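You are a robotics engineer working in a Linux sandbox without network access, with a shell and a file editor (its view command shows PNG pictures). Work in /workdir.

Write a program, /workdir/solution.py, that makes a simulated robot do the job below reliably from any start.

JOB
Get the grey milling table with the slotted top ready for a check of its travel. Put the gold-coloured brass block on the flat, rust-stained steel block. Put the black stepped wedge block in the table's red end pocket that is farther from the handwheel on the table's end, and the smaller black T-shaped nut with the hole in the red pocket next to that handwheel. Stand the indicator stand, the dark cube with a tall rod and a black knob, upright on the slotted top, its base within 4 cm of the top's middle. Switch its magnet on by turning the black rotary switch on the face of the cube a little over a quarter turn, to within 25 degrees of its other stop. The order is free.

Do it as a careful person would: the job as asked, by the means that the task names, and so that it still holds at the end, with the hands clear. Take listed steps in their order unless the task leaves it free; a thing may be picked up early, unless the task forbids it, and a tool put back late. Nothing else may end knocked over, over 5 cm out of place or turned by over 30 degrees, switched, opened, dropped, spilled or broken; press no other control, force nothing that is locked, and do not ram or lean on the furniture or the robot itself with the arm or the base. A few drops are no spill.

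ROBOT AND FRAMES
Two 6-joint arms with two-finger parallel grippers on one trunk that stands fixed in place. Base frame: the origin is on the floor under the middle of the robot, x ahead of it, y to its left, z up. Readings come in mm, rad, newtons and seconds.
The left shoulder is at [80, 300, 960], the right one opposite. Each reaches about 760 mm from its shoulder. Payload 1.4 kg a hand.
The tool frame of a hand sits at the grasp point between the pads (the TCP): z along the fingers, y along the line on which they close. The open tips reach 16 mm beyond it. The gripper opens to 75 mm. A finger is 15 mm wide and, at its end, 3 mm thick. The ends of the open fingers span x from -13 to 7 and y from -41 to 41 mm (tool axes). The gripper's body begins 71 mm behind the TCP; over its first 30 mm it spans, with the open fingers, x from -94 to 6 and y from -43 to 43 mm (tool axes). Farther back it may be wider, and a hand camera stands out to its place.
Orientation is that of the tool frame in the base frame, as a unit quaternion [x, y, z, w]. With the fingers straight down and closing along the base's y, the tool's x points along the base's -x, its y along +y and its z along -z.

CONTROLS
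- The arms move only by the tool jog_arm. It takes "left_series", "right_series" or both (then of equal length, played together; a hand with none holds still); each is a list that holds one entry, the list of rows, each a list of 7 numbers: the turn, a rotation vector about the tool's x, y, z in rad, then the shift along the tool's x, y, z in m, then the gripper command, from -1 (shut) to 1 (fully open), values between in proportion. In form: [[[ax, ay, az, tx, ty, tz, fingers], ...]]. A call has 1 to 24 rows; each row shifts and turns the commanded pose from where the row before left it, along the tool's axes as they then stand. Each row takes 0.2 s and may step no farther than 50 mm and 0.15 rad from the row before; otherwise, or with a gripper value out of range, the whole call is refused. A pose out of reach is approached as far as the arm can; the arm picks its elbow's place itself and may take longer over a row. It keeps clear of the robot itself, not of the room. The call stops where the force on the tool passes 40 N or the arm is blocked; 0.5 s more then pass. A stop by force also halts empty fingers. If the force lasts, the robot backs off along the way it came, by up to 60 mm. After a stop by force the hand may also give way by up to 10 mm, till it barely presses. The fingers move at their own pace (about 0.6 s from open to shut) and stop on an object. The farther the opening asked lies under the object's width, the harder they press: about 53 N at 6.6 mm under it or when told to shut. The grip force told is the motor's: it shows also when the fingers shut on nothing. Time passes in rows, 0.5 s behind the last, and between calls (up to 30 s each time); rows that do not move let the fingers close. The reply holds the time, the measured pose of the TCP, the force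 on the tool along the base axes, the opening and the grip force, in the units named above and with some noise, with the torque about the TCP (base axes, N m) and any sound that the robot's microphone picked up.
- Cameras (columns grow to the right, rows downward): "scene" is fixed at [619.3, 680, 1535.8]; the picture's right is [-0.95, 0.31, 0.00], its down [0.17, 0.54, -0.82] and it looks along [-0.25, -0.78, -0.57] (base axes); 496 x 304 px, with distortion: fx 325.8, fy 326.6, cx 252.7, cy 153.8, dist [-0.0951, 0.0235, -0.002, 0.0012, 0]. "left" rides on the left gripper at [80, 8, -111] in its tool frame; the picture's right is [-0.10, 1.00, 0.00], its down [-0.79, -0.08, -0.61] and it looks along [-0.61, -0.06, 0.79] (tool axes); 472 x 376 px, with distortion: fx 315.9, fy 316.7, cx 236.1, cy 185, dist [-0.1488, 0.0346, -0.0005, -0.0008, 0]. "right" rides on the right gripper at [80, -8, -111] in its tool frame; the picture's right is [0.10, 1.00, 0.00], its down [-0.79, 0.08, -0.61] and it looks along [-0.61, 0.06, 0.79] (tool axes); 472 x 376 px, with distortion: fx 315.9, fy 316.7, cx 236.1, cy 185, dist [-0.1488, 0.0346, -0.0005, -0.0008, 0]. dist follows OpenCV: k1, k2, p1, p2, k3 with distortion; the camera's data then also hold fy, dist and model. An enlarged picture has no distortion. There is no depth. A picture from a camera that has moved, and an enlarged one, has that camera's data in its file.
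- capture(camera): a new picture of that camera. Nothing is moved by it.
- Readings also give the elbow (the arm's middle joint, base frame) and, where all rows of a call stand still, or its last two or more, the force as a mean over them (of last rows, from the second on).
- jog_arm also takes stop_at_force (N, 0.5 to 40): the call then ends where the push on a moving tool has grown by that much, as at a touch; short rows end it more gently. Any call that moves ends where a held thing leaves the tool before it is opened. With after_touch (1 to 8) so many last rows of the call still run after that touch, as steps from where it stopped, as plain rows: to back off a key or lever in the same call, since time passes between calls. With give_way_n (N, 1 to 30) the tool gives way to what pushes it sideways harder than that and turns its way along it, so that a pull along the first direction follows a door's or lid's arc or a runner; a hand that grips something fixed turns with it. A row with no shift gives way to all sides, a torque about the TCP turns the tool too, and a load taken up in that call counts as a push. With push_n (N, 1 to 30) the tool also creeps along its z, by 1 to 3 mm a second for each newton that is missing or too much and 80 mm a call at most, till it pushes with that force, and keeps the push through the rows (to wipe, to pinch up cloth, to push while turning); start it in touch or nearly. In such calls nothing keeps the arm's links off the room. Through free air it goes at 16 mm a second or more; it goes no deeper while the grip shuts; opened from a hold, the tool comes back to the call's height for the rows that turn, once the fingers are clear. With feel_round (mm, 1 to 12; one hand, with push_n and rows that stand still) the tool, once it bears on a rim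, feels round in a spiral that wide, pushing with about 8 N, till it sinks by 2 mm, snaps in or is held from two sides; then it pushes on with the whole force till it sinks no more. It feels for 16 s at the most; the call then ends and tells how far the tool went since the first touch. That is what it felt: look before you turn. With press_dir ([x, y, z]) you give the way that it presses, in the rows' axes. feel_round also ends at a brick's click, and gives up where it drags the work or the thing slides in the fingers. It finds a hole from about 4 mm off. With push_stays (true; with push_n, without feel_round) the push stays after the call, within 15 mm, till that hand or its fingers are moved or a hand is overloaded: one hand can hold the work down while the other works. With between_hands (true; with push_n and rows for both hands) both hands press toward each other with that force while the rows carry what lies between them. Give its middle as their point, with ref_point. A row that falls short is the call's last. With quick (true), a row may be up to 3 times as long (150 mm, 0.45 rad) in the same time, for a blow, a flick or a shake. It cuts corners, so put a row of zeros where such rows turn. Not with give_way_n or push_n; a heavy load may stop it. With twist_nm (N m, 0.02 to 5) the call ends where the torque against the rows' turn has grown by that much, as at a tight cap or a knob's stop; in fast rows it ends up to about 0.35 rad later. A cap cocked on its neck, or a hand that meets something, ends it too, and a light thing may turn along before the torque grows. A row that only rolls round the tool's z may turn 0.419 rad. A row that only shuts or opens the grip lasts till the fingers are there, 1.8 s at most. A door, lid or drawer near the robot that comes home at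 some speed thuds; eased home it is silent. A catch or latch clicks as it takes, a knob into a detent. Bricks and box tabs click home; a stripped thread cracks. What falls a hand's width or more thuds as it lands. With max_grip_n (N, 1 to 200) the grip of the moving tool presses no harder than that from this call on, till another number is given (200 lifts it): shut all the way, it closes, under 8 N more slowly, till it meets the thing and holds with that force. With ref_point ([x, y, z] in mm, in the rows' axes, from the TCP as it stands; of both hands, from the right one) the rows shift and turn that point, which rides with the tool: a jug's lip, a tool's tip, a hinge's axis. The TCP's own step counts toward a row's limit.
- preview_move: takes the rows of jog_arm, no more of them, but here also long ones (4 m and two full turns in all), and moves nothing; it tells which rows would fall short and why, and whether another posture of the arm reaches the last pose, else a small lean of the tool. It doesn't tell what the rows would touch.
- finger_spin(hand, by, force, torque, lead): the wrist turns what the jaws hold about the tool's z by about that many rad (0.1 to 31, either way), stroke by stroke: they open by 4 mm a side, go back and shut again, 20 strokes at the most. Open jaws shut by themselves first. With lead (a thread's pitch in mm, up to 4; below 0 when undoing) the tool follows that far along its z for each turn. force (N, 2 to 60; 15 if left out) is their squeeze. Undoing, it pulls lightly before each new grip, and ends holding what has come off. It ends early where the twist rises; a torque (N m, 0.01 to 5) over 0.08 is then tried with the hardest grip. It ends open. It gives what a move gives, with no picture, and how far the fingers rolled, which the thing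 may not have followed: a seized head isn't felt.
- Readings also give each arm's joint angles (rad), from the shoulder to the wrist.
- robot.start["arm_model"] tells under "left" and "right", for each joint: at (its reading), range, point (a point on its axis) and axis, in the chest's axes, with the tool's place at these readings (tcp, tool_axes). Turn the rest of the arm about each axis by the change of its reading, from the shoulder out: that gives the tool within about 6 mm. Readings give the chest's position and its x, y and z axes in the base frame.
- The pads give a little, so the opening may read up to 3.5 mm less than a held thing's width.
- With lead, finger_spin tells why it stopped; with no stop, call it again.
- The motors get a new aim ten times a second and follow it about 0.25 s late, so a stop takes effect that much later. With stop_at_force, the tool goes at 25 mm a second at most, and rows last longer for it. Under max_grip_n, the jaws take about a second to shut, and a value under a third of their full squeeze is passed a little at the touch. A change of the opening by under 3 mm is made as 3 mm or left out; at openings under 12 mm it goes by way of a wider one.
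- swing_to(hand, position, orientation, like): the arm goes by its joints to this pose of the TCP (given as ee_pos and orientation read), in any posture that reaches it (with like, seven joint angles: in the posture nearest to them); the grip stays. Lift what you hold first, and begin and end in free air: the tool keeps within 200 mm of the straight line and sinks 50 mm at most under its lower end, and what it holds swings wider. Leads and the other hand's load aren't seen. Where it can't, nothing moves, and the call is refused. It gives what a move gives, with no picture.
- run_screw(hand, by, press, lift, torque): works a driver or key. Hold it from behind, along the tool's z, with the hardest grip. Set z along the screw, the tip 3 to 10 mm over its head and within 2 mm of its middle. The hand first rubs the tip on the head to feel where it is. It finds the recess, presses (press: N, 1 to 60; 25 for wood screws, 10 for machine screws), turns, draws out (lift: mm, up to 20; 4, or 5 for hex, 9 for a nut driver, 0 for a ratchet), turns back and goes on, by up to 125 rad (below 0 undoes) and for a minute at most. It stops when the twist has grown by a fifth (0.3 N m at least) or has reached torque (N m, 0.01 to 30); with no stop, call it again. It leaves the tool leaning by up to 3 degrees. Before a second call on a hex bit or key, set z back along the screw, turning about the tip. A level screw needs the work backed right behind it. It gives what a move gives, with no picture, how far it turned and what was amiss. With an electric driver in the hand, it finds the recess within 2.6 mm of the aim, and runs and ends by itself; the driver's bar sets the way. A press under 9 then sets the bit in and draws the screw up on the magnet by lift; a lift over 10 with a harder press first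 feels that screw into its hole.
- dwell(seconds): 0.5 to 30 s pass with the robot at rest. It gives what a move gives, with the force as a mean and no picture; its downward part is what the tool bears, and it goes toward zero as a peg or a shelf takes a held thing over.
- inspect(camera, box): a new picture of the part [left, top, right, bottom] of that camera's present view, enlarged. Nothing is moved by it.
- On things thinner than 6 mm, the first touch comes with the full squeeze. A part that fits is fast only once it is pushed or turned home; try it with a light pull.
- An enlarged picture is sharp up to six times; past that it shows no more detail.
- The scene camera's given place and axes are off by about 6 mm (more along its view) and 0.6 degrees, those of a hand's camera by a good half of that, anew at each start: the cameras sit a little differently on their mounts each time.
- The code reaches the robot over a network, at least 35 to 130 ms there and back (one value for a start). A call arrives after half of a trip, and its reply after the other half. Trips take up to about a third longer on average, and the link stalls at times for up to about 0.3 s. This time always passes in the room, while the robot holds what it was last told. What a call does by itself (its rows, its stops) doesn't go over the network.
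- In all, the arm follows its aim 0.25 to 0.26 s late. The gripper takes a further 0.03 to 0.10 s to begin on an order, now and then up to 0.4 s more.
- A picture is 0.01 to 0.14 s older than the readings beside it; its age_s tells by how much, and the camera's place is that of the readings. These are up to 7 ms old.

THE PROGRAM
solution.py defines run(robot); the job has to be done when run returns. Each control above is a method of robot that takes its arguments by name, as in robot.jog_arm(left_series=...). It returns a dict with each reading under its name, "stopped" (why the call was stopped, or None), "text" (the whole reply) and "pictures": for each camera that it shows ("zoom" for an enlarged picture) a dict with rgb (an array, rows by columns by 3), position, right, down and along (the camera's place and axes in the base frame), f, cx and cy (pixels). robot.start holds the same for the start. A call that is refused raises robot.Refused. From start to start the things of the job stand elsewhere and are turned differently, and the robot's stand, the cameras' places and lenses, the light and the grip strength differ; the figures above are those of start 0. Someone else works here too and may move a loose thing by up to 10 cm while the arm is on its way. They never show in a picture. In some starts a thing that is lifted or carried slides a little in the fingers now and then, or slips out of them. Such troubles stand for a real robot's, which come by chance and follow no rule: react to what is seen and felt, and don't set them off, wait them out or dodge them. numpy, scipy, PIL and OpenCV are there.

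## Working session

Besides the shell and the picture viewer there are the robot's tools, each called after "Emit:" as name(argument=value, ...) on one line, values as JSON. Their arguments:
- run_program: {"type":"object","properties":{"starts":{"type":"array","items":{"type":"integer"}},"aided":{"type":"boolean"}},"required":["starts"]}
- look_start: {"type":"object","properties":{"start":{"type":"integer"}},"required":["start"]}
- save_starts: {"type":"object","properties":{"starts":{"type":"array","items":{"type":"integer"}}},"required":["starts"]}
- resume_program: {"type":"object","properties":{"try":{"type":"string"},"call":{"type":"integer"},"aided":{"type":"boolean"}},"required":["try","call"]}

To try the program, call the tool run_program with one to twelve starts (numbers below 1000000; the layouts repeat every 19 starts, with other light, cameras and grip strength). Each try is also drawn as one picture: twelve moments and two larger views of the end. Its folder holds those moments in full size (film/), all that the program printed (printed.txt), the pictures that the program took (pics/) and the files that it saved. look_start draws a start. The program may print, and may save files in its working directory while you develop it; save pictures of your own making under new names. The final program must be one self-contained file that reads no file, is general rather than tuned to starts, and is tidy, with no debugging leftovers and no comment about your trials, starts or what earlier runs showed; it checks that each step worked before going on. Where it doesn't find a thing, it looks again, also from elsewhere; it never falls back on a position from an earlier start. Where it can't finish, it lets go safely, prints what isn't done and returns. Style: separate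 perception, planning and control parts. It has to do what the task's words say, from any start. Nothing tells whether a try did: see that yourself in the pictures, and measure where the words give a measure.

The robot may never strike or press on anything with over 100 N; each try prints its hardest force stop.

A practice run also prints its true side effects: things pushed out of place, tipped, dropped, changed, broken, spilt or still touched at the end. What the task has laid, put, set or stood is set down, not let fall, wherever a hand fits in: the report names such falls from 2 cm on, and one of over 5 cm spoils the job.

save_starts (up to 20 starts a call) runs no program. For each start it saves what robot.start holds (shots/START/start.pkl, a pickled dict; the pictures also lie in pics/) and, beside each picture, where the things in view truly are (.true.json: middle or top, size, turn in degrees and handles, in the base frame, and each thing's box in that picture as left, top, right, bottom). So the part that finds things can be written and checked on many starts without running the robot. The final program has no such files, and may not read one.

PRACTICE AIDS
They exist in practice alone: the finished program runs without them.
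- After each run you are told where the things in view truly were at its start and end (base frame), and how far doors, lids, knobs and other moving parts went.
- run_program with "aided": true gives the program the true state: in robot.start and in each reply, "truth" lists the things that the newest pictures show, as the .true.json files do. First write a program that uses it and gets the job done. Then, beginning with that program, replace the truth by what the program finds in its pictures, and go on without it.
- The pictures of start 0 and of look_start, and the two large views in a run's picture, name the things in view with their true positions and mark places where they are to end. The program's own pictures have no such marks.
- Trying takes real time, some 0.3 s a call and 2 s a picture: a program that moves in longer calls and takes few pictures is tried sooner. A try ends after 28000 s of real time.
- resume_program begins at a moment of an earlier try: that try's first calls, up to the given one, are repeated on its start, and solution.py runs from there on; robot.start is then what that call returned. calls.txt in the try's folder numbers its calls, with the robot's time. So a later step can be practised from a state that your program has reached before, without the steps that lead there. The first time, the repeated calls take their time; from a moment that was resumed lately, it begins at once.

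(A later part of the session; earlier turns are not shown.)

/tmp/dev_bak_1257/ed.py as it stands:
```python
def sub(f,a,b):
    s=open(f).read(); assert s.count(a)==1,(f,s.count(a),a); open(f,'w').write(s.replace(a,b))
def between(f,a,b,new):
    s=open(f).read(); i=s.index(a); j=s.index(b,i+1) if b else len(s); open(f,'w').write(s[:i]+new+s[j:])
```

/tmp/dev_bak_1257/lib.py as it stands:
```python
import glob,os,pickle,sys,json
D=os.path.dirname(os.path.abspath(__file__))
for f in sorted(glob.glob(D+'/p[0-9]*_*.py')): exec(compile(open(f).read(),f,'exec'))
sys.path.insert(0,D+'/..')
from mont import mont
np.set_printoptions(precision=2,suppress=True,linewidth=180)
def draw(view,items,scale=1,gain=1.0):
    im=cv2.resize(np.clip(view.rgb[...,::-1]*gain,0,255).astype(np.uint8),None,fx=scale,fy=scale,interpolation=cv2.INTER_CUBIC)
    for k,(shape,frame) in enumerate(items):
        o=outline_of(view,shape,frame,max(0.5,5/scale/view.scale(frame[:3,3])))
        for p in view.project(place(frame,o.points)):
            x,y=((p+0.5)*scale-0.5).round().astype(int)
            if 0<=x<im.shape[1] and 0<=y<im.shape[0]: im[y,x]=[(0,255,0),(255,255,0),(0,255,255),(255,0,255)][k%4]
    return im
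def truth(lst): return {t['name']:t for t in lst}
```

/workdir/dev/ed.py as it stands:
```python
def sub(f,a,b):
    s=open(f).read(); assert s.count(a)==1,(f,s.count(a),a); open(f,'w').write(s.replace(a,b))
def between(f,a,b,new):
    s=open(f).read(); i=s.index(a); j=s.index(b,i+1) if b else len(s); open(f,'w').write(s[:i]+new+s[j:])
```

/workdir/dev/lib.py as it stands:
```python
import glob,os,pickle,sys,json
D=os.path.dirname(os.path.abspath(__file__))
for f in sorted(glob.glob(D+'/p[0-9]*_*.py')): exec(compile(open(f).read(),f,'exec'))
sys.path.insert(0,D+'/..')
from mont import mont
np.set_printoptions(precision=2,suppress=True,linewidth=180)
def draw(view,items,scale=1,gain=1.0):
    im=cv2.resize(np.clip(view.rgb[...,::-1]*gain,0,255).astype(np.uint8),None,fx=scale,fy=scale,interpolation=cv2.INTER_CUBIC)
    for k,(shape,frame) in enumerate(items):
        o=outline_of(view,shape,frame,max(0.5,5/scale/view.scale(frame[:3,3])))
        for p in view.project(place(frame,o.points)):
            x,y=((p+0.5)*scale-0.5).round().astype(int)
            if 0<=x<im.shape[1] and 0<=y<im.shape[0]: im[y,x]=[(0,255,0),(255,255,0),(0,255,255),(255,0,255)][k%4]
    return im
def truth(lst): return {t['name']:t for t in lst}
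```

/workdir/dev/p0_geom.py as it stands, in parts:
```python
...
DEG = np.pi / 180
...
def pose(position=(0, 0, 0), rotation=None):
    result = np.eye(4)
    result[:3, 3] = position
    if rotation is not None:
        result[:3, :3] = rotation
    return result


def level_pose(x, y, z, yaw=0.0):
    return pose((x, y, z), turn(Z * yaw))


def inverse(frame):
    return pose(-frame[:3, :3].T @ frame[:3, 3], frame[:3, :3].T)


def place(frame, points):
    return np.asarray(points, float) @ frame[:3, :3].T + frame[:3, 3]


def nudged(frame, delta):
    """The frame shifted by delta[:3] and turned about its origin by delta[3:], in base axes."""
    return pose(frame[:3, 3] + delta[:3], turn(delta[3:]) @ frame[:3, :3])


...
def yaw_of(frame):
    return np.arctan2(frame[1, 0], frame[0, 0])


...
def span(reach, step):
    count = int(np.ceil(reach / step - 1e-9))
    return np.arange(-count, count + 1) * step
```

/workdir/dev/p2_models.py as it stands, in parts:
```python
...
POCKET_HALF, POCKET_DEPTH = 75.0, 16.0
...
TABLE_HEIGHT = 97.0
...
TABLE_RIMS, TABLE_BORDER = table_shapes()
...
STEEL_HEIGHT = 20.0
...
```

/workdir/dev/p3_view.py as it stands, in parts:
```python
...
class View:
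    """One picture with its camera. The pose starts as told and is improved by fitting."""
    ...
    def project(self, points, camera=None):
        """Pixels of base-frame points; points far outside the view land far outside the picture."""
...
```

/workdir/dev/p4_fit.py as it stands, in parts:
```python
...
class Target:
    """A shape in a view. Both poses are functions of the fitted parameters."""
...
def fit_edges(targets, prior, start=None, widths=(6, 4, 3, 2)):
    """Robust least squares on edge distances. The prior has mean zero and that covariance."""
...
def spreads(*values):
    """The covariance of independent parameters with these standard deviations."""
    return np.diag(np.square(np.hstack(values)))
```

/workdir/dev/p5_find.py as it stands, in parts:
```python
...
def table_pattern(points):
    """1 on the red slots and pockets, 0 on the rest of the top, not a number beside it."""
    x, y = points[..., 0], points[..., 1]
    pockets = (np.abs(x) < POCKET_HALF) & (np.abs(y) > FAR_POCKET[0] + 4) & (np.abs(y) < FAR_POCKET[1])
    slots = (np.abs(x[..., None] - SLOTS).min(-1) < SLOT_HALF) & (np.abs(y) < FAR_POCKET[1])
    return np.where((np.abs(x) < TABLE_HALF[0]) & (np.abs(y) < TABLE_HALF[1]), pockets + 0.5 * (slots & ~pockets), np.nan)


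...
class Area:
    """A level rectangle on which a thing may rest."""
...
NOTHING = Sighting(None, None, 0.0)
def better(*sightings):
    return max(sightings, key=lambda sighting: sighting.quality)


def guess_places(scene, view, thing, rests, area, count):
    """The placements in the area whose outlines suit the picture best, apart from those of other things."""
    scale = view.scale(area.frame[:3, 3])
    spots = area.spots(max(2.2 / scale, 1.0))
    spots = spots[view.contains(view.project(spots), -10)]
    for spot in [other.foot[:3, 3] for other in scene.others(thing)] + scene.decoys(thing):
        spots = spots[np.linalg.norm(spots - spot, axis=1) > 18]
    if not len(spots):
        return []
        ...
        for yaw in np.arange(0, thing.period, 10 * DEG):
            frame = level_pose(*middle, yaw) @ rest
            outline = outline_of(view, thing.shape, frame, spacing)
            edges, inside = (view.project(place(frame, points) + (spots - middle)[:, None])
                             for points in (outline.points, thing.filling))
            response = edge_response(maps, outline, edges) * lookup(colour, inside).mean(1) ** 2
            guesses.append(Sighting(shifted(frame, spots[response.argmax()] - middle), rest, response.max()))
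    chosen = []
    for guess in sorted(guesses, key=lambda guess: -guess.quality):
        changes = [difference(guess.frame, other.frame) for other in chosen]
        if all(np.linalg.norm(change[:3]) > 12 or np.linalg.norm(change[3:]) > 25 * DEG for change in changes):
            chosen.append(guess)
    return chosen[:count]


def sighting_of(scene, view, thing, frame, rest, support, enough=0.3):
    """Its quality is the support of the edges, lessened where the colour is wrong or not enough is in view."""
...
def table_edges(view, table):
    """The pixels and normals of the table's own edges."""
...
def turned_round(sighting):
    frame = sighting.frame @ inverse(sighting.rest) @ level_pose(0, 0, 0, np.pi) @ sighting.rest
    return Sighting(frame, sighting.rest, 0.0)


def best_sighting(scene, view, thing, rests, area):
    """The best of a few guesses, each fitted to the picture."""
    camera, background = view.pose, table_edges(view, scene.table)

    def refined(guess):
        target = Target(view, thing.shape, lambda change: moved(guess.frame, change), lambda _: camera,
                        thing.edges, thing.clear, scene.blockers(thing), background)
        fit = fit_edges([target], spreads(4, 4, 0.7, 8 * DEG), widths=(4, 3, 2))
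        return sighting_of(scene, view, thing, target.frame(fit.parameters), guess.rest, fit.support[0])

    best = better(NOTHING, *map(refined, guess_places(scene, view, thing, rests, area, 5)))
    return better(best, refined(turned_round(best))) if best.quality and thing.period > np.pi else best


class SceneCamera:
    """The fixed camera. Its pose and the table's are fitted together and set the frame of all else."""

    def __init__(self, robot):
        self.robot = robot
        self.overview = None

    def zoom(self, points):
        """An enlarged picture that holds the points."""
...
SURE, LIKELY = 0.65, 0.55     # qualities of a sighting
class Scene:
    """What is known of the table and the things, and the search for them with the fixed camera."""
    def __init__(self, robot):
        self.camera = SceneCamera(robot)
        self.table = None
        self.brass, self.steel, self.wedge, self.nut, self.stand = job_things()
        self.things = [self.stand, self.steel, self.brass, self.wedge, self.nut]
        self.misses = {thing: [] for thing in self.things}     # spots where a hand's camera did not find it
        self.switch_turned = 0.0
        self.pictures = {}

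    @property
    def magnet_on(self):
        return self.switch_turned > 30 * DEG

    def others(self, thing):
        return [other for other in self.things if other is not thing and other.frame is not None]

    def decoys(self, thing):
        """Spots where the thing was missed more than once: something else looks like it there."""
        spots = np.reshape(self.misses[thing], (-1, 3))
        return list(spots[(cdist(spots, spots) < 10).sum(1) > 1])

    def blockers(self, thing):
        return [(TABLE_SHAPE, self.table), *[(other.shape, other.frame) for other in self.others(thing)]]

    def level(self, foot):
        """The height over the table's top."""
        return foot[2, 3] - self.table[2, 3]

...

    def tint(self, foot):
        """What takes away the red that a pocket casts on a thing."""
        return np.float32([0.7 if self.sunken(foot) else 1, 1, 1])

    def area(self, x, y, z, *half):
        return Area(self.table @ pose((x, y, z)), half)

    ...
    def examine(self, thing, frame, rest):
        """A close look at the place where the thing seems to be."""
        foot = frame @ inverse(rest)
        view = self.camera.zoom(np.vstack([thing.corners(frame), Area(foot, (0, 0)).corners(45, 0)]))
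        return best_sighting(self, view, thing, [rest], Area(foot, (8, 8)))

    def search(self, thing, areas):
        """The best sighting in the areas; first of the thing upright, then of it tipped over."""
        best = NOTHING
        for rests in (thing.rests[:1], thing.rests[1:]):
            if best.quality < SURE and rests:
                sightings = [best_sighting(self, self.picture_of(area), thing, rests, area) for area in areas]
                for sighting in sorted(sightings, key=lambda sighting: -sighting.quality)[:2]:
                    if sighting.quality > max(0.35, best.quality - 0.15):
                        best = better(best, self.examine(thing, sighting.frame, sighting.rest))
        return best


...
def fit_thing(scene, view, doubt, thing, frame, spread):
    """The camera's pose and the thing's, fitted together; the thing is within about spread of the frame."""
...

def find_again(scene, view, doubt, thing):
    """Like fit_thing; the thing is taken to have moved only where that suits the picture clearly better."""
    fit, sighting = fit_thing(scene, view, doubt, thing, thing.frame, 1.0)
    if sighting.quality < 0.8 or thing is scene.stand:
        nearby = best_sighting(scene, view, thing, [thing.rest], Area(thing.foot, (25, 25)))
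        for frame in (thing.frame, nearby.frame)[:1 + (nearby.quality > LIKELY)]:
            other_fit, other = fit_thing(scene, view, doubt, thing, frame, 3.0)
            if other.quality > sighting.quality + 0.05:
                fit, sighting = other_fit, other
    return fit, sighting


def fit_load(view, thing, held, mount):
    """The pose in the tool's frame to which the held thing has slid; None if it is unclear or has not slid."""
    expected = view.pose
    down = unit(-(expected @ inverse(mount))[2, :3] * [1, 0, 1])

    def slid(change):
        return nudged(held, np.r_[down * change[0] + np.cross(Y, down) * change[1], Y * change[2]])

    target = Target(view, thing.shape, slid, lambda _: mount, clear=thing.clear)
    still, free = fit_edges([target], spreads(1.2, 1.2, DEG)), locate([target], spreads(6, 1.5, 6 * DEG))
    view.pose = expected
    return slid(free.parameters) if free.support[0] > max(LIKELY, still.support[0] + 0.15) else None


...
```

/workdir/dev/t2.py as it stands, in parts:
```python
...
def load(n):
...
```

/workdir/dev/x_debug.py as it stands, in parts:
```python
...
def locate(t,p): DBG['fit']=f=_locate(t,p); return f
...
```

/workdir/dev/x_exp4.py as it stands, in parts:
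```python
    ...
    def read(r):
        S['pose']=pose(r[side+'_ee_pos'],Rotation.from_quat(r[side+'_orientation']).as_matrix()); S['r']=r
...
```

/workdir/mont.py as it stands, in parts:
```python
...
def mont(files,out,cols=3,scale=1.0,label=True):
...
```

```bash
cd /workdir/dev; sed -n '/== heave/,$p' ../runs/017_start3/log.txt | cut -c1-190
```

```text
[102 641s] == heave
[103 713s]     l 18 at [ 527.6 -131.5 1166.4] miss [ 0.1 -1.6  3.2] [-1.1 -0.5  0.4] trim [-0.2 -0.2 -0.2 -0.2 -0.2  0.2] open 11.2
[103 713s] == release
[104 716s]     l 1 at [ 527.6 -131.8 1166. ] miss [ 0.1 -1.9  2.8] [-1.2 -0.4  0.5] trim [0. 0. 0. 0. 0. 0.] open 40.2
[105 718s]     l 8 at [ 505.5 -117.3 1174.8] miss [ 0.7 -2.5 -5.2] [ 0.2  0.8 -0. ] trim [0. 0. 0. 0. 0. 0.] open 40.2
[106 719s]   camera NO 0.00 0 [0. 0. 0.] [0. 0. 0.] sd [1.9 1.8 1.8] [0.4 0.3 0.4]
[106 721s]   thing indicator stand 0.69 (0.79) 173 cam [ 2.7 -0.6 -2.4] [ 0.4 -0.1 -0.1] moved [-0.8  0.3  0.2] [0.  0.  0.6] err [ 3.6 -1.  -0.1] 7 tilt 0
[106 721s] == turn_switch
[107 728s]     l 13 at [ 470.2  -73.3 1009.9] miss [-1.4  0.4 -3.7] [0.4 0.4 0.3] trim [0. 0. 0. 0. 0. 0.] open 50.4
[108 730s]   camera OK 0.60 489 [-0.4  0.  -1.1] [-0.  -0.2  0. ] sd [1.8 1.8 1.6] [0.3 0.3 0.4]
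[108 733s]   thing indicator stand 0.75 (0.75) 99 cam [ 0.1 -0.1 -0. ] [-0. -0.  0.] moved [ 5.  -1.8  0.5] [  0.    0.  170.8] err [ 8.6 -2.8  0.5] 178 tilt 0
[108 733s]   switch 99 [-0.4 -0.5  0.7] 0.57 truth 0.0
[111 760s]     l 65 at [ 463.9  -71.5 1000.3] miss [ 196.8 -128.8   55.2] [-50.5 -74.2 -54.3] trim [0. 0. 0. 0. 0. 0.] open 49.3
[112 762s]   camera OK 0.85 369 [-1.6  0.5  3.7] [-0.9 -1.   0.3] sd [1.8 1.7 1.7] [0.3 0.4 0.4]
[112 765s]   thing indicator stand 0.75 (0.75) 287 cam [-0.8  0.6  1.7] [-0.2  0.3 -0.3] moved [-2.4  7.1 -1. ] [  -0.    -0.  -179.2] err [-2.3  6.8  0.2] -1 tilt 0
[112 765s]   switch 1 [ 0.1 -0.8  0.3] 0.79 truth 2.1
[113 779s]     l 1 at [ 353.8  -85.5 1150. ] miss [-135.7   -8.3  140.5] [-31.  -36.6 -37.7] trim [-0.5  1.2 -1.   0.7 -0.7  0.5] open 30.4
[114 780s]     l 1 at [ 363.7  -91.7 1144.8] miss [-125.8  -14.5  135.3] [-29.8 -37.1 -36.1] trim [-0.5  1.2 -1.   0.7  0.7 -0.5] open 30.4
[115 781s]     l 1 at [ 363.7  -91.7 1144.8] miss [-125.8  -14.5  135.3] [-29.8 -37.  -36.1] trim [-0.5  1.2 -1.   0.7  0.7 -0.5] open 30.4
[116 784s]     l 6 at [ 355.  -110.9 1142.9] miss [-141.2  -17.8  138.6] [-29.6 -36.  -36.7] trim [-0.5  1.2 -1.   0.7  0.7 -0.5] open 30.4
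[117 785s]     l 1 at [ 358.1 -110.4 1149.2] miss [-138.   -17.3  144.9] [-29.8 -37.  -36.5] trim [-0.5  1.2 -1.   0.7  0.7 -0.5] open 30.4
[118 786s]     l 1 at [ 357.4 -110.6 1149.7] miss [-138.7  -17.5  145.4] [-29.9 -36.9 -36.5] trim [-0.5  1.2 -1.   0.7  0.7 -0.5] open 30.4
[119 788s]     l 1 at [ 357.4 -110.6 1149.7] miss [-138.7  -17.5  145.4] [-29.8 -36.9 -36.6] trim [-0.5  1.2 -1.   0.7  0.7 -0.5] open 30.4
[120 789s]     l 1 at [ 357.8 -110.7 1150.3] miss [-138.3  -17.6  146. ] [-29.9 -37.  -36.3] trim [-0.5  1.2 -1.   0.7  0.7 -0.5] open 0.0
[121 792s]     l 6 at [ 352.7 -102.7 1156.2] miss [-143.5   -9.6  151.9] [-30.5 -38.2 -36.9] trim [-0.5  1.2 -1.   0.7  0.7 -0.5] open 0.0
[122 793s]     l 1 at [ 357.6 -106.8 1152.8] miss [-138.6  -13.7  148.5] [-30.1 -37.6 -36.3] trim [-0.5  1.2 -1.   0.7  0.7 -0.5] open 0.0
[123 794s]     l 1 at [ 357.8 -106.9 1152.4] miss [-138.3  -13.8  148.1] [-30.  -37.5 -36.2] trim [-0.5  1.2 -1.   0.7  0.7 -0.5] open 0.0
[124 795s]     l 1 at [ 357.8 -106.9 1152.5] miss [-138.3  -13.8  148.2] [-30.  -37.5 -36.2] trim [-0.5  1.2 -1.   0.7  0.7 -0.5] open 0.0
[125 797s]     l 6 at [ 354.3 -104.2 1151.3] miss [-141.9  -11.2  147. ] [-30.1 -37.4 -36.5] trim [-0.5  1.2 -1.   0.7  0.7 -0.5] open 0.0
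[126 798s]     l 1 at [ 356.8 -105.8 1152.2] miss [-139.4  -12.8  148. ] [-30.1 -36.8 -35.9] trim [-0.5  1.2 -1.   0.7  0.7  0.3] open 0.0
[127 799s]     l 1 at [ 357.1 -106.3 1150.2] miss [-139.1  -13.3  145.9] [-30.2 -36.2 -35.9] trim [-0.5  1.2 -1.   0.7  0.7  0.5] open 0.0
[128 800s]     l 1 at [ 357.1 -106.4 1150.2] miss [-139.1  -13.4  145.9] [-30.2 -36.2 -35.9] trim [-0.5  1.2 -1.   0.7  0.7  0.5] open 0.0
[129 803s]     l 6 at [ 352.6 -102.9 1156.1] miss [-143.6   -9.9  151.7] [-30.7 -37.1 -36.4] trim [-0.5  1.2 -1.   0.7  0.7  0.5] open 0.0
[130 804s]     l 1 at [ 356.2 -106.4 1151.2] miss [-140.   -13.3  146.8] [-30.4 -36.3 -35.9] trim [-0.5  1.2 -1.   0.7  0.7  0.5] open 0.0
[131 805s]     l 1 at [ 356.2 -106.4 1151.3] miss [-140.   -13.3  146.9] [-30.4 -36.3 -35.9] trim [-0.5  1.2 -1.   0.7  0.7  0.5] open 0.0
[132 806s]     l 1 at [ 356.2 -106.4 1151.3] miss [-140.   -13.3  146.9] [-30.4 -36.3 -35.9] trim [-0.5  1.2 -1.   0.7  0.7  0.5] open 0.0
[133 809s]     l 6 at [ 355.5 -109.7 1151.4] miss [-140.8  -16.8  147. ] [-30.3 -36.7 -36.2] trim [-0.5  1.2 -1.   0.7  0.7  0.5] open 0.0
[134 810s]     l 1 at [ 357.8 -109.2 1150.1] miss [-138.5  -16.2  145.7] [-30.5 -36.2 -36.1] trim [-0.5  1.2 -1.   0.7  0.7  0.5] open 0.0
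[135 811s]     l 1 at [ 357.7 -109.2 1150.2] miss [-138.6  -16.2  145.8] [-30.5 -36.2 -36.1] trim [-0.5  1.2 -1.   0.7  0.7  0.5] open 0.0
[136 812s]     l 1 at [ 357.7 -109.2 1150.2] miss [-138.6  -16.2  145.8] [-30.5 -36.2 -36.1] trim [-0.5  1.2 -1.   0.7  0.7  0.5] open 0.0
[137 813s]     l 1 at [ 357.3 -109.4 1150.1] miss [-139.   -16.4  145.7] [-30.6 -35.9 -36. ] trim [-0.5  1.2 -1.   0.7  0.7  0.5] open 30.1
[138 816s]     l 5 at [ 342.   -81.8 1139. ] miss [-128.6   -1.8  126.2] [-30.7 -36.2 -36.5] trim [-0.5  1.2 -1.   0.7  0.7  0.5] open 30.1
[139 817s]     l 1 at [ 341.5  -82.3 1138.7] miss [-129.1   -2.3  125.9] [-30.8 -36.  -36.5] trim [-0.5  1.2 -1.   0.7  0.7  0.5] open 50.0
[140 818s]   camera NO 0.00 0 [0. 0. 0.] [0. 0. 0.] sd [2.1 2.1 1.8] [0.4 0.4 0.4]
[140 818s]   thing indicator stand 0.00 (0.00) 0 cam [0. 0. 0.] [0. 0. 0.] moved  
[140 818s] FAILURE Failure the indicator stand is not where it was
[142 829s]     l 35 at [573.6 423.7 917.2] miss [ 384.5  -60.9 -131.9] [-30.9 -48.9 -48.6] trim [-0.2  0.6 -0.5  0.3  0.3  0.3] open 73.8
[143 831s]   examine indicator stand 0.78 [ 5.7 -9.5  0.6] err [0.2 1.5 0.4] 1 tilt 0
[144 833s]   examine steel block 0.93 [-99.2 400.6 -98. ] err [-0.7  0.6 -1. ] -0 tilt 0
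[145 835s]   examine brass block 0.74 [-99.3 403.9 -77.6] err [ 0.2  0.9 -0.1] -1 tilt 0
[146 837s]   examine wedge block 0.81 [ -1.1 193.2 -16. ] err [-0.6  0.2  0. ] -0 tilt 0
[147 839s]   examine T-nut 0.92 [   3.1 -197.7  -15.4] err [0.6 1.3 0.6] -0 tilt 0
[147 839s] survey [('indic', (6, -9, 1, -135)), ('steel', (-99, 401, -98, 86)), ('brass', (-99, 404, -78, 160)), ('wedge', (-1, 193, -16, -90)), ('T-nut', (3, -198, -15, -1))]
[147 839s] end
```

```bash
cd /workdir/dev; sed -n '22,152p' ../runs/017_start9/log.txt | grep -v -E "^\[[0-9]+ [0-9]+s\] +(l|r) [0-9]+ at|camera" | grep -i "nut\|==" | cut -c1-130; ls ../runs/017_start9/ | grep -E "thing" | head -8; ls ../runs/017_start9/pics | sed -n 1,200p | tr '\n' ' ' | cut -c1-900
```

```text
[29 340s] FAILURE Failure the T-nut is not where it was
[35 361s]   examine T-nut 0.01 [  11.  -136.8   -0. ] err [-37.   -6.8   1. ] -60 tilt 19
[42 380s]   examine T-nut 0.60 [  47.9 -129.3   -0. ] err [-0.1  0.7  1. ] 15 tilt 19
[43 382s]   examine T-nut 0.47 [ 38.8 -42.9   0. ] err [-9.2 87.1  1. ] -19 tilt 19
[44 399s]   examine T-nut 0.50 [  52.5 -121.4   14. ] err [4.5 8.6 1. ] -61 tilt 19
[45 401s]   examine T-nut 0.39 [ 37.3 -42.4  14. ] err [-10.7  87.6   1. ] -45 tilt 19
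[45 401s] == look_over
[53 445s] == calibrate
[77 547s]   examine T-nut 0.52 [241.4 106.1 -97. ] err [193.4 236.1 -96. ] -13 tilt 19
[78 549s]   examine T-nut 0.36 [ 88.1 -64.4 -97. ] err [ 40.1  65.6 -96. ] -90 tilt 19
[79 583s]   examine T-nut 0.49 [242.5 109.1 -83. ] err [194.5 239.1 -96. ] -13 tilt 19
[80 585s]   examine T-nut 0.37 [ 101.7 -128.1  -83. ] err [ 53.7   1.9 -96. ] -90 tilt 19
[80 585s] == look_over
[102 725s] survey [('indic', (36, 338, -97, 39)), ('steel', (-125, 282, -98, 98)), ('brass', (24, 135, 0, 65)), ('wedge', (25, -67
[102 726s] plan T-nut right cost 5.6 width 11.6 low 8 skew 0 tilt 45 head 17 to [   0. -196.  -16.] 0 goal
[102 726s] == take
[105 744s]   thing T-nut 0.43 (0.43) 76 cam [ 0.  -0.  -0.1] [ 0. -0.  0.] moved [2.8 1.3 0.2] [ 0.  0. -4.] err [2.7 2.  1.2] 11 
[105 744s] FAILURE Failure the T-nut is not where it was
[111 761s]   examine T-nut 0.60 [  48.1 -129.3   -0. ] err [0.1 0.7 1. ] 15 tilt 19
[111 761s] survey [('indic', (36, 339, -97, 39)), ('steel', (-125, 282, -99, 98)), ('brass', (24, 135, -1, 65)), ('wedge', (25, -6
[111 762s] plan T-nut right cost 5.6 width 11.6 low 8 skew 0 tilt 45 head 17 to [   0. -196.  -16.] 0 goal
[111 762s] == take
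[113 772s]   thing T-nut 0.42 (0.43) 78 cam [ 0.  -0.  -0.1] [ 0. -0.  0.] moved [4.  2.2 0.3] [ 0.   0.  -5.8] err [4.1 2.9 1.3] 
[113 772s] FAILURE Failure the T-nut is not where it was
[119 788s]   examine T-nut 0.00  
[126 803s]   examine T-nut 0.46 [ 33.9 -45.    0.1] err [-14.1  85.    1.1] -42 tilt 19
[127 804s]   examine T-nut 0.33 [  47.  -233.9    0.1] err [  -1.  -103.9    1.1] 11 tilt 19
[128 816s]   examine T-nut 0.47 [ 38.6 -39.1  10.9] err [-7.5 97.6  4.9] 75 tilt 19
[129 817s]   examine T-nut 0.35 [  49.8 -228.1   14.1] err [  1.8 -98.1   1.1] -0 tilt 19
[129 817s] == look_over
[157 908s]   examine T-nut 0.52 [241.5 106.1 -97. ] err [193.5 236.1 -96. ] -13 tilt 19
[158 910s]   examine T-nut 0.37 [ 87.8 -62.7 -97. ] err [ 39.8  67.3 -96. ] -87 tilt 19
[159 935s]   examine T-nut 0.50 [242.6 109.1 -83. ] err [194.6 239.1 -96. ] -13 tilt 19
[160 937s]   examine T-nut 0.37 [  83.7 -128.1  -83. ] err [ 35.7   1.9 -96. ] 90 tilt 19
[160 937s] == look_over
[182 1048s] survey [('indic', (36, 338, -97, 39)), ('steel', (-126, 282, -99, 98)), ('brass', (23, 135, -1, 65)), ('wedge', (25, -
d029_thing.pkl
d029_thing.png
d105_thing.pkl
d105_thing.png
d113_thing.pkl
d113_thing.png
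d185_thing.pkl
d185_thing.png
000_left.json 000_left.png 000_right.json 000_right.png 000_scene.json 000_scene.png 006_scene.json 006_scene.png 007_zoom.json 007_zoom.png 009_zoom.json 009_zoom.png 010_zoom.json 010_zoom.png 012_zoom.json 012_zoom.png 013_zoom.json 013_zoom.png 014_zoom.json 014_zoom.png 016_zoom.json 016_zoom.png 018_zoom.json 018_zoom.png 020_zoom.json 020_zoom.png 021_zoom.json 021_zoom.png 023_zoom.json 023_zoom.png 024_zoom.json 024_zoom.png 025_zoom.json 025_zoom.png 027_zoom.json 027_zoom.png 028_zoom.json 028_zoom.png 029_zoom.json 029_zoom.png 030_zoom.json 030_zoom.png 032_zoom.json 032_zoom.png 034_zoom.json 034_zoom.png 037_right.json 037_right.png 039_right.json 039_right.png 042_right.json 042_right.png 045_zoom.json 045_zoom.png 046_zoom.json 046_zoom.png 047_zoom.json 047_zoom.png 048_zoom.json 048_zoom.png 049_zoom.json 049_zoom.png 050_zoom.json 050_zoom.png 051_zoom.json 051_zoom.p
```

```bash
cd /workdir; cat mont.py; python3 - <<'EOF'
import cv2,numpy as np
R='runs/017_start9/'; S='runs/017_start3/'
ims=[cv2.imread(p) for p in (R+'d105_thing.png',S+'d106_thing.png',S+'d108_thing.png',S+'d112_thing.png')]
g=lambda im:(255*(im/255.)**0.6).astype(np.uint8)
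cv2.imwrite('v/a.png',np.vstack([np.hstack([g(i) for i in ims[:2]]),np.hstack([g(i) for i in ims[2:]])]))
EOF
```

```text
import sys,cv2,numpy as np,os
def mont(files,out,cols=3,scale=1.0,label=True):
    ims=[cv2.imread(f) if isinstance(f,str) else f for f in files]
    H=max(i.shape[0] for i in ims);W=max(i.shape[1] for i in ims)
    L=[]
    for f,i in zip(files,ims):
        o=np.zeros((H,W,3),np.uint8);o[:i.shape[0],:i.shape[1]]=i
        if scale!=1: o=cv2.resize(o,None,fx=scale,fy=scale,interpolation=cv2.INTER_AREA if scale<1 else cv2.INTER_CUBIC)
        if label and isinstance(f,str): cv2.putText(o,os.path.basename(f)[:-4],(3,14),0,0.45,(0,255,255),1)
        L.append(o)
    while len(L)%cols: L.append(np.zeros_like(L[0]))
    cv2.imwrite(out,np.vstack([np.hstack(L[r:r+cols]) for r in range(0,len(L),cols)]))
if __name__=='__main__':
    mont(sys.argv[4:],sys.argv[1],int(sys.argv[2]),float(sys.argv[3]))
```

View /workdir/v/a.png

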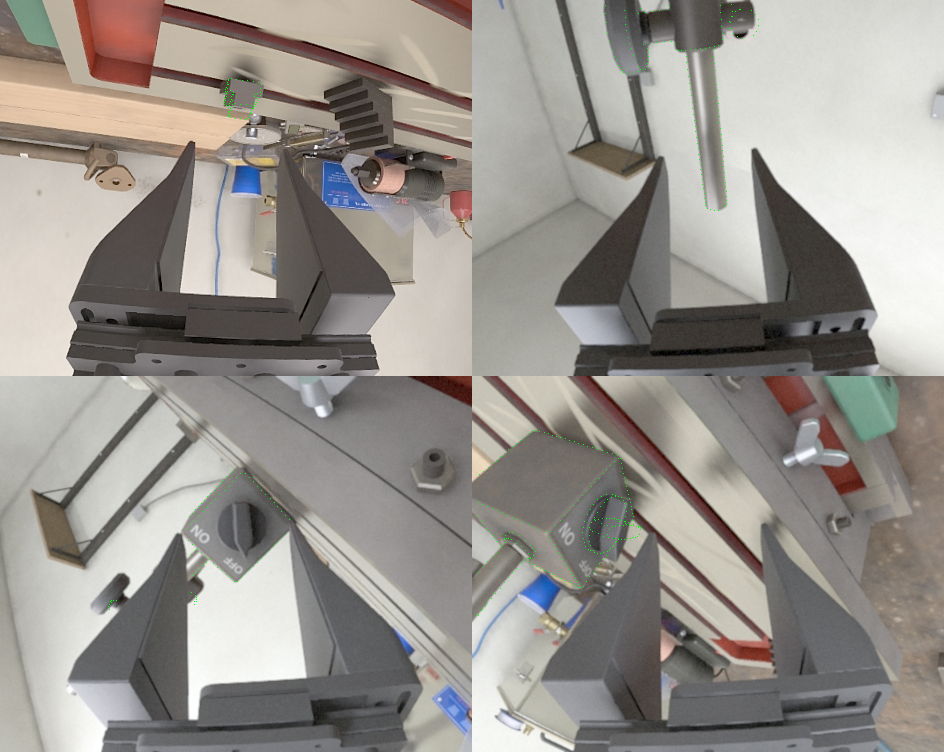

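```bash
cd /workdir/dev; cat > /tmp/e2.py <<'EOF'
from ed import *
f='p5_find.py'
between(f,'def best_sighting(','class SceneCamera:','''def dips_in(scene, thing, frame):
    """Whether the thing's lowest corner lies in a slot or pocket of the top."""
    corners = place(inverse(scene.table), thing.corners(frame))
    lowest = corners[corners[:, 2].argmin()]
    return -POCKET_DEPTH < lowest[2] < -1 and (table_pattern(lowest + np.outer(span(2, 2), X)) > 0).any()


def best_sighting(scene, view, thing, rests, area):
    """The best of a few guesses, each fitted to the picture; a small thing may have tipped into a slot."""
    camera, background = view.pose, table_edges(view, scene.table)

    def refined(guess, tipped=False):
        target = Target(view, thing.shape, partial(nudged if tipped else moved, guess.frame), lambda _: camera,
                        thing.edges, thing.clear, scene.blockers(thing), background)
        fit = (locate([target], spreads(3, 3, 1.5, [12 * DEG] * 3)) if tipped else
               fit_edges([target], spreads(4, 4, 0.7, 8 * DEG), widths=(4, 3, 2)))
        frame = target.frame(fit.parameters)
        if tipped and not dips_in(scene, thing, frame):
            return NOTHING
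        return sighting_of(scene, view, thing, frame, guess.rest, fit.support[0] - 0.1 * tipped)

    sightings = ranked(map(refined, guess_places(scene, view, thing, rests, area, 5)))
    if sightings and thing.period > np.pi:
        sightings = ranked([*sightings, refined(turned_round(sightings[0]))])
    if sightings and thing.small and abs(scene.level(area.frame)) < 5 and 0.3 < sightings[0].quality < 0.75:
        sightings += [refined(sighting, True) for sighting in sightings[:3]]
    return better(NOTHING, *sightings)


''')
sub(f,'''def guess_places(''','''def ranked(sightings):
    return sorted([sighting for sighting in sightings if sighting.quality > 0], key=lambda sighting: -sighting.quality)


def guess_places(''')
sub(f,"    for guess in sorted(guesses, key=lambda guess: -guess.quality):","    for guess in ranked(guesses):")
sub(f,"for sighting in sorted(sightings, key=lambda sighting: -sighting.quality)[:2]:","for sighting in ranked(sightings)[:2]:")
sub(f,'''    def tint(self, foot):''','''    def area_round(self, foot, reach):
        """An area round the foot, on the support that is nearest to it in height."""
        levels = np.array([0, -POCKET_DEPTH, -TABLE_HEIGHT, STEEL_HEIGHT - TABLE_HEIGHT, STEEL_HEIGHT])
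        height = self.table[2, 3] + levels[np.abs(levels - self.level(foot)).argmin()]
        return Area(level_pose(*foot[:2, 3], height), (reach, reach))

    def tint(self, foot):''')
sub(f,'''        foot = frame @ inverse(rest)
        view = self.camera.zoom(np.vstack([thing.corners(frame), Area(foot, (0, 0)).corners(45, 0)]))
        return best_sighting(self, view, thing, [rest], Area(foot, (8, 8)))
''','''        area = self.area_round(frame @ inverse(rest), 20 if thing is self.stand else 8)
        view = self.camera.zoom(np.vstack([thing.corners(frame), area.corners(35, 0)]))
        return best_sighting(self, view, thing, [rest], area)
''')
between(f,'def find_again(','def fit_load(','''def find_again(scene, view, doubt, thing):
    """Like fit_thing; the thing is taken to have moved only where that suits the picture clearly better.

    From near by the stand shows too little of itself to be searched for anew.
    """
    fit, sighting = fit_thing(scene, view, doubt, thing, thing.frame, 1.0)
    if sighting.quality < (LIKELY if thing is scene.stand else 0.8):
        starts = [thing.frame]
        if thing is not scene.stand:
            nearby = best_sighting(scene, view, thing, [thing.rest], scene.area_round(thing.foot, 25))
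            starts += [nearby.frame] * (nearby.quality > LIKELY)
        for frame in starts:
            other_fit, other = fit_thing(scene, view, doubt, thing, frame, 3.0)
            if other.quality > sighting.quality + 0.05:
                fit, sighting = other_fit, other
    return fit, sighting


''')
sub(f,'''        self.switch_turned = 0.0
''','''        self.switch_turned = 0.0
        self.switched_on = False     # felt and seen to be
''')
sub(f,'def magnet_on(self):','def magnet_holds(self):')
sub('p2_models.py','''    @property
    def foot(self):''','''    @property
    def small(self):
        return np.ptp(self.shape.corners, axis=0).max() < 40

    @property
    def foot(self):''')
s=open('p9_job.py').read().replace('magnet_on','magnet_holds'); open('p9_job.py','w').write(s)
EOF
PYTHONPATH=. python3 /tmp/e2.py
cat > u26.py <<'EOF'
from lib import *
import time
R='../runs/017_start9/'
tb=pickle.load(open(R+'table.pkl','rb'))
sc=Scene(None); sc.table=tb['table']; nut=sc.nut; nut.rest=np.eye(4)
def show(s): 
    if s.frame is None: return 'none'
    return '%.2f %s yaw %.0f tilt %s'%(s.quality,place(inverse(sc.table),s.frame[:3,3]),yaw_of(s.frame)/DEG,(s.frame@inverse(s.rest))[:2,2]/DEG)
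ims=[]
for n in ('z042','z111','z043','z126','z127','z038','z037','z039'):
    try: d=pickle.load(open(R+n+'.pkl','rb'))
    except Exception as e: print(e); continue
    v=View(d['pic']); v.pose=d['pose']; t=time.time()
    c=place(inverse(sc.table),d['points'][-8:].mean(0)); half=(8,8) if n not in('z038','z037','z039') else (85,75)
    s=best_sighting(sc,v,nut,nut.rests[:1],sc.area(c[0],c[1],0,*half)); print(n,c,show(s),round(time.time()-t,1))
    if s.frame is not None and len(ims)<2: ims.append(draw(v,[(nut.shape,s.frame)]))
for n in ('d105','d113'):
    d=pickle.load(open(R+n+'_thing.pkl','rb')); v=View(d['pic']); v.pose=d['expected']; nut.frame=d['frame']; t=time.time()
    f,s=find_again(sc,v,d['doubt'],nut); print(n,show(s),round(time.time()-t,1))
    v.pose=nudged(d['expected'],f.parameters[:6]); ims.append(draw(v,[(nut.shape,s.frame)],3)[150:526,500:972])
mont(ims,'../v/a.png',2)
EOF
python3 u26.py
```

```text
z042 [  47.97 -129.24    0.01] 0.76 [  46.24 -128.77    0.1 ] yaw 2 tilt [16.44 -2.28] 1.9
z111 [  47.9  -129.29   -0.01] 0.76 [  46.28 -128.75    0.14] yaw 2 tilt [16.38 -2.14] 0.7
z043 [ 31.37 -45.22   0.05] 0.46 [ 32.44 -53.13   0.01] yaw 164 tilt [0. 0.] 0.7
z126 [ 31.44 -45.39   0.06] 0.44 [ 33.53 -45.49  -0.02] yaw 138 tilt [0. 0.] 0.7
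z127 [  49.58 -225.      0.04] 0.33 [  48.27 -233.88    0.01] yaw 168 tilt [0. 0.] 0.7
z038 [-0.  0. 15.] 0.56 [ 21.2  -62.93   0.01] yaw 152 tilt [0. 0.] 1.6
z037 [   0. -196.   -1.] 0.76 [  46.16 -128.93    0.1 ] yaw 2 tilt [16.52 -1.82] 4.5
z039 [  0. 150.  15.] 0.45 [ 18.4  146.8    0.01] yaw 154 tilt [0. 0.] 0.9Traceback (most recent call last):
  File "/workdir/dev/u26.py", line 19, in <module>
    f,s=find_again(sc,v,d['doubt'],nut); print(n,show(s),round(time.time()-t,1))
        ~~~~~~~~~~^^^^^^^^^^^^^^^^^^^^^
  File "/workdir/dev/p5_find.py", line 342, in find_again
    starts += [nearby.frame] * (nearby.quality > LIKELY)
              ~~~~~~~~~~~~~~~^~~~~~~~~~~~~~~~~~~~~~~~~~~
TypeError: can't multiply sequence by non-int of type 'numpy.bool'
```

```bash
cd /workdir/dev; python3 - <<'EOF'
from ed import *
sub('p5_find.py',"            starts += [nearby.frame] * (nearby.quality > LIKELY)\n","            starts += [nearby.frame] if nearby.quality > LIKELY else []\n")
EOF
python3 u26.py | tail -2
```

```text
d105 0.43 [  50.72 -128.03    0.23] yaw 12 tilt [0. 0.] 1.2
d113 0.69 [  39.03 -130.9     1.02] yaw -177 tilt [16.75 -6.02] 1.2
```

View /workdir/v/a.png

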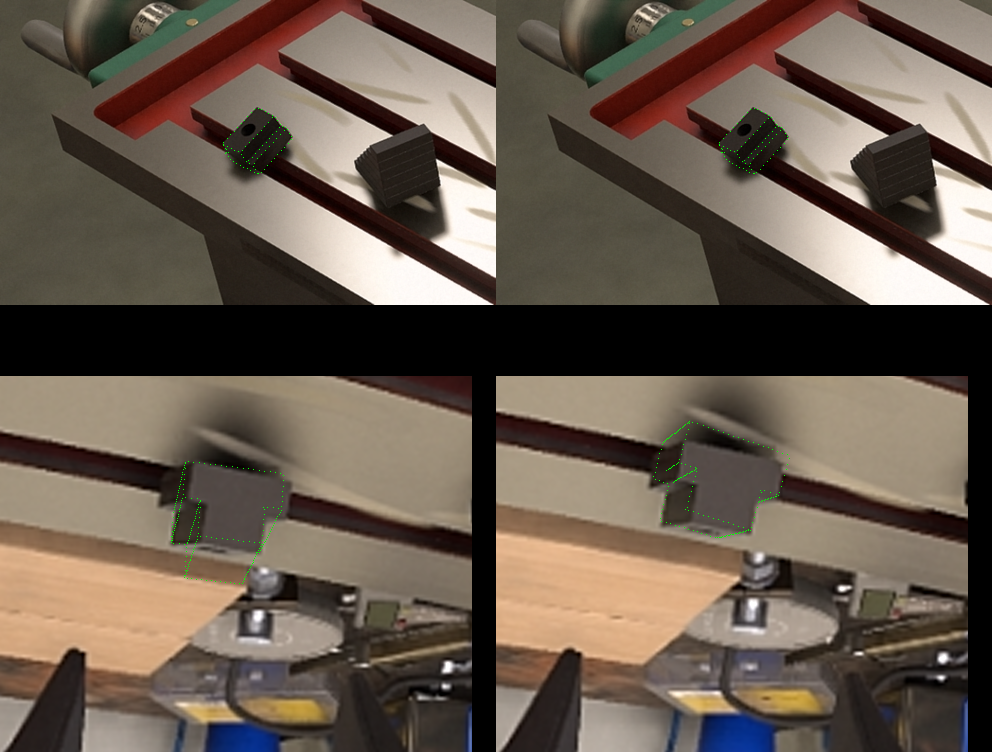

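```bash
cd /workdir/dev; python3 - <<'EOF'
from ed import *
sub('u26.py',"nut.frame=d['frame']; t=","nut.frame=first; t=")
sub('u26.py',"    if s.frame is not None and len(ims)<2:","    if n=='z042': first=s.frame\n    if s.frame is not None and len(ims)<2:")
sub('u26.py',"('z042','z111','z043','z126','z127','z038','z037','z039')","('z042',)")
EOF
python3 u26.py; cat u25.py
```

```text
z042 [  47.97 -129.24    0.01] 0.76 [  46.24 -128.77    0.1 ] yaw 2 tilt [16.44 -2.28] 1.8
d105 0.61 [  41.47 -130.89   -0.2 ] yaw 3 tilt [16.45 -2.17] 1.4
d113 0.69 [  39.21 -130.75    0.98] yaw -177 tilt [16.48 -6.31] 2.2
from u6 import *
import lib,u6
for n in map(int,sys.argv[1:]):
    job=setup(n); sc=job.scene; hands=job.worker.hands
    sc.nut.frame=sc.table@level_pose(0,-196,-16); sc.wedge.frame=sc.table@level_pose(0,192,-16); sc.brass.frame=sc.steel.frame@level_pose(0,0,20,np.pi/2)
    thing=sc.stand; origin=site_of(sc,thing); t=time.time()
    goals=vacant(thing,stand_sites(sc,hands),loose_blocks(sc,thing,sc.steel))
    legs=plan_legs(thing,hands,origin,goals,stopovers(sc,thing),obstacles(sc,thing),28); out=[]
    for leg in legs[:3]+legs[3:30:3]:
        h=copy.copy(leg.hand); h.load,h.grasp,h.opening=thing,leg.grasp,12
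        try: rows=len(heaving_commands(sc,h,origin,leg.site,99))
        except Failure as f: rows=0
        h.borne=1; g=[]
        for F in (origin.foot,leg.site.foot):
            h.posture=h.arm.solve(F@leg.grasp.tool)[0]; g.append(np.linalg.norm(h.arm.forward(h.posture+h.sag())[:3,3]-h.arm.forward(h.posture)[:3,3]))
        out.append('%s%d/%.1f/t%d/y%d/g%d,%d%s'%(h.side[0],rows,leg.cost,round(to_polar(h.arm,origin.foot@leg.grasp.tool)[4]/DEG),round(wrap(yaw_of(leg.site.foot)-yaw_of(origin.foot))/DEG),*g,'' if any(leg.site is x for x in goals) else 'S'))
    print(n,*out[:7],round(time.time()-t),flush=True)
```

```bash
cd /workdir/dev; cat >> u26.py <<'EOF'
ims=[]
for n in ('d105','d113'):
    d=pickle.load(open(R+n+'_thing.pkl','rb')); v=View(d['pic']); v.pose=d['expected']
    print(place(inverse(sc.table),v.pose[:3,3]))
    for sp in (1.0,3.0):
        v.pose=d['expected']; f,s=fit_thing(sc,v,d['doubt'],nut,first,sp); print(n,sp,show(s),f.parameters[:3],f.parameters[3:6]/DEG,f.support)
        v.pose=nudged(d['expected'],f.parameters[:6]); im=draw(v,[(nut.shape,s.frame),(TABLE_RIMS,sc.table)],4); c=(v.project(s.frame[:3,3])*4).astype(int); ims.append(im[c[1]-120:c[1]+200,c[0]-220:c[0]+220])
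mont(ims,'../v/a.png',2)
EOF
python3 u26.py
```

```text
z042 [  47.97 -129.24    0.01] 0.76 [  46.24 -128.77    0.1 ] yaw 2 tilt [16.44 -2.28] 1.6
d105 0.61 [  41.47 -130.89   -0.2 ] yaw 3 tilt [16.45 -2.17] 1.4
d113 0.69 [  39.21 -130.75    0.98] yaw -177 tilt [16.48 -6.31] 1.8
[-110.76 -181.43   80.03]
d105 1.0 0.55 [  45.67 -129.57   -0.29] yaw 2 tilt [16.43 -2.3 ] [-0.07  0.03  0.12] [0.   0.02 0.  ] [np.float64(0.5496770249078851)]
d105 3.0 0.61 [  41.47 -130.89   -0.2 ] yaw 3 tilt [16.45 -2.17] [-0.03  0.02  0.07] [-0.    0.01 -0.  ] [np.float64(0.6084498720637715)]
[-109.43 -179.25   81.33]
d113 1.0 0.51 [  45.67 -129.63   -0.29] yaw 2 tilt [16.43 -2.34] [-0.05  0.02  0.09] [0.   0.02 0.  ] [np.float64(0.5121313400146359)]
d113 3.0 0.61 [  41.6  -130.76   -0.15] yaw 2 tilt [16.43 -2.31] [-0.02  0.01  0.04] [-0.    0.01  0.  ] [np.float64(0.6084168310170732)]
```

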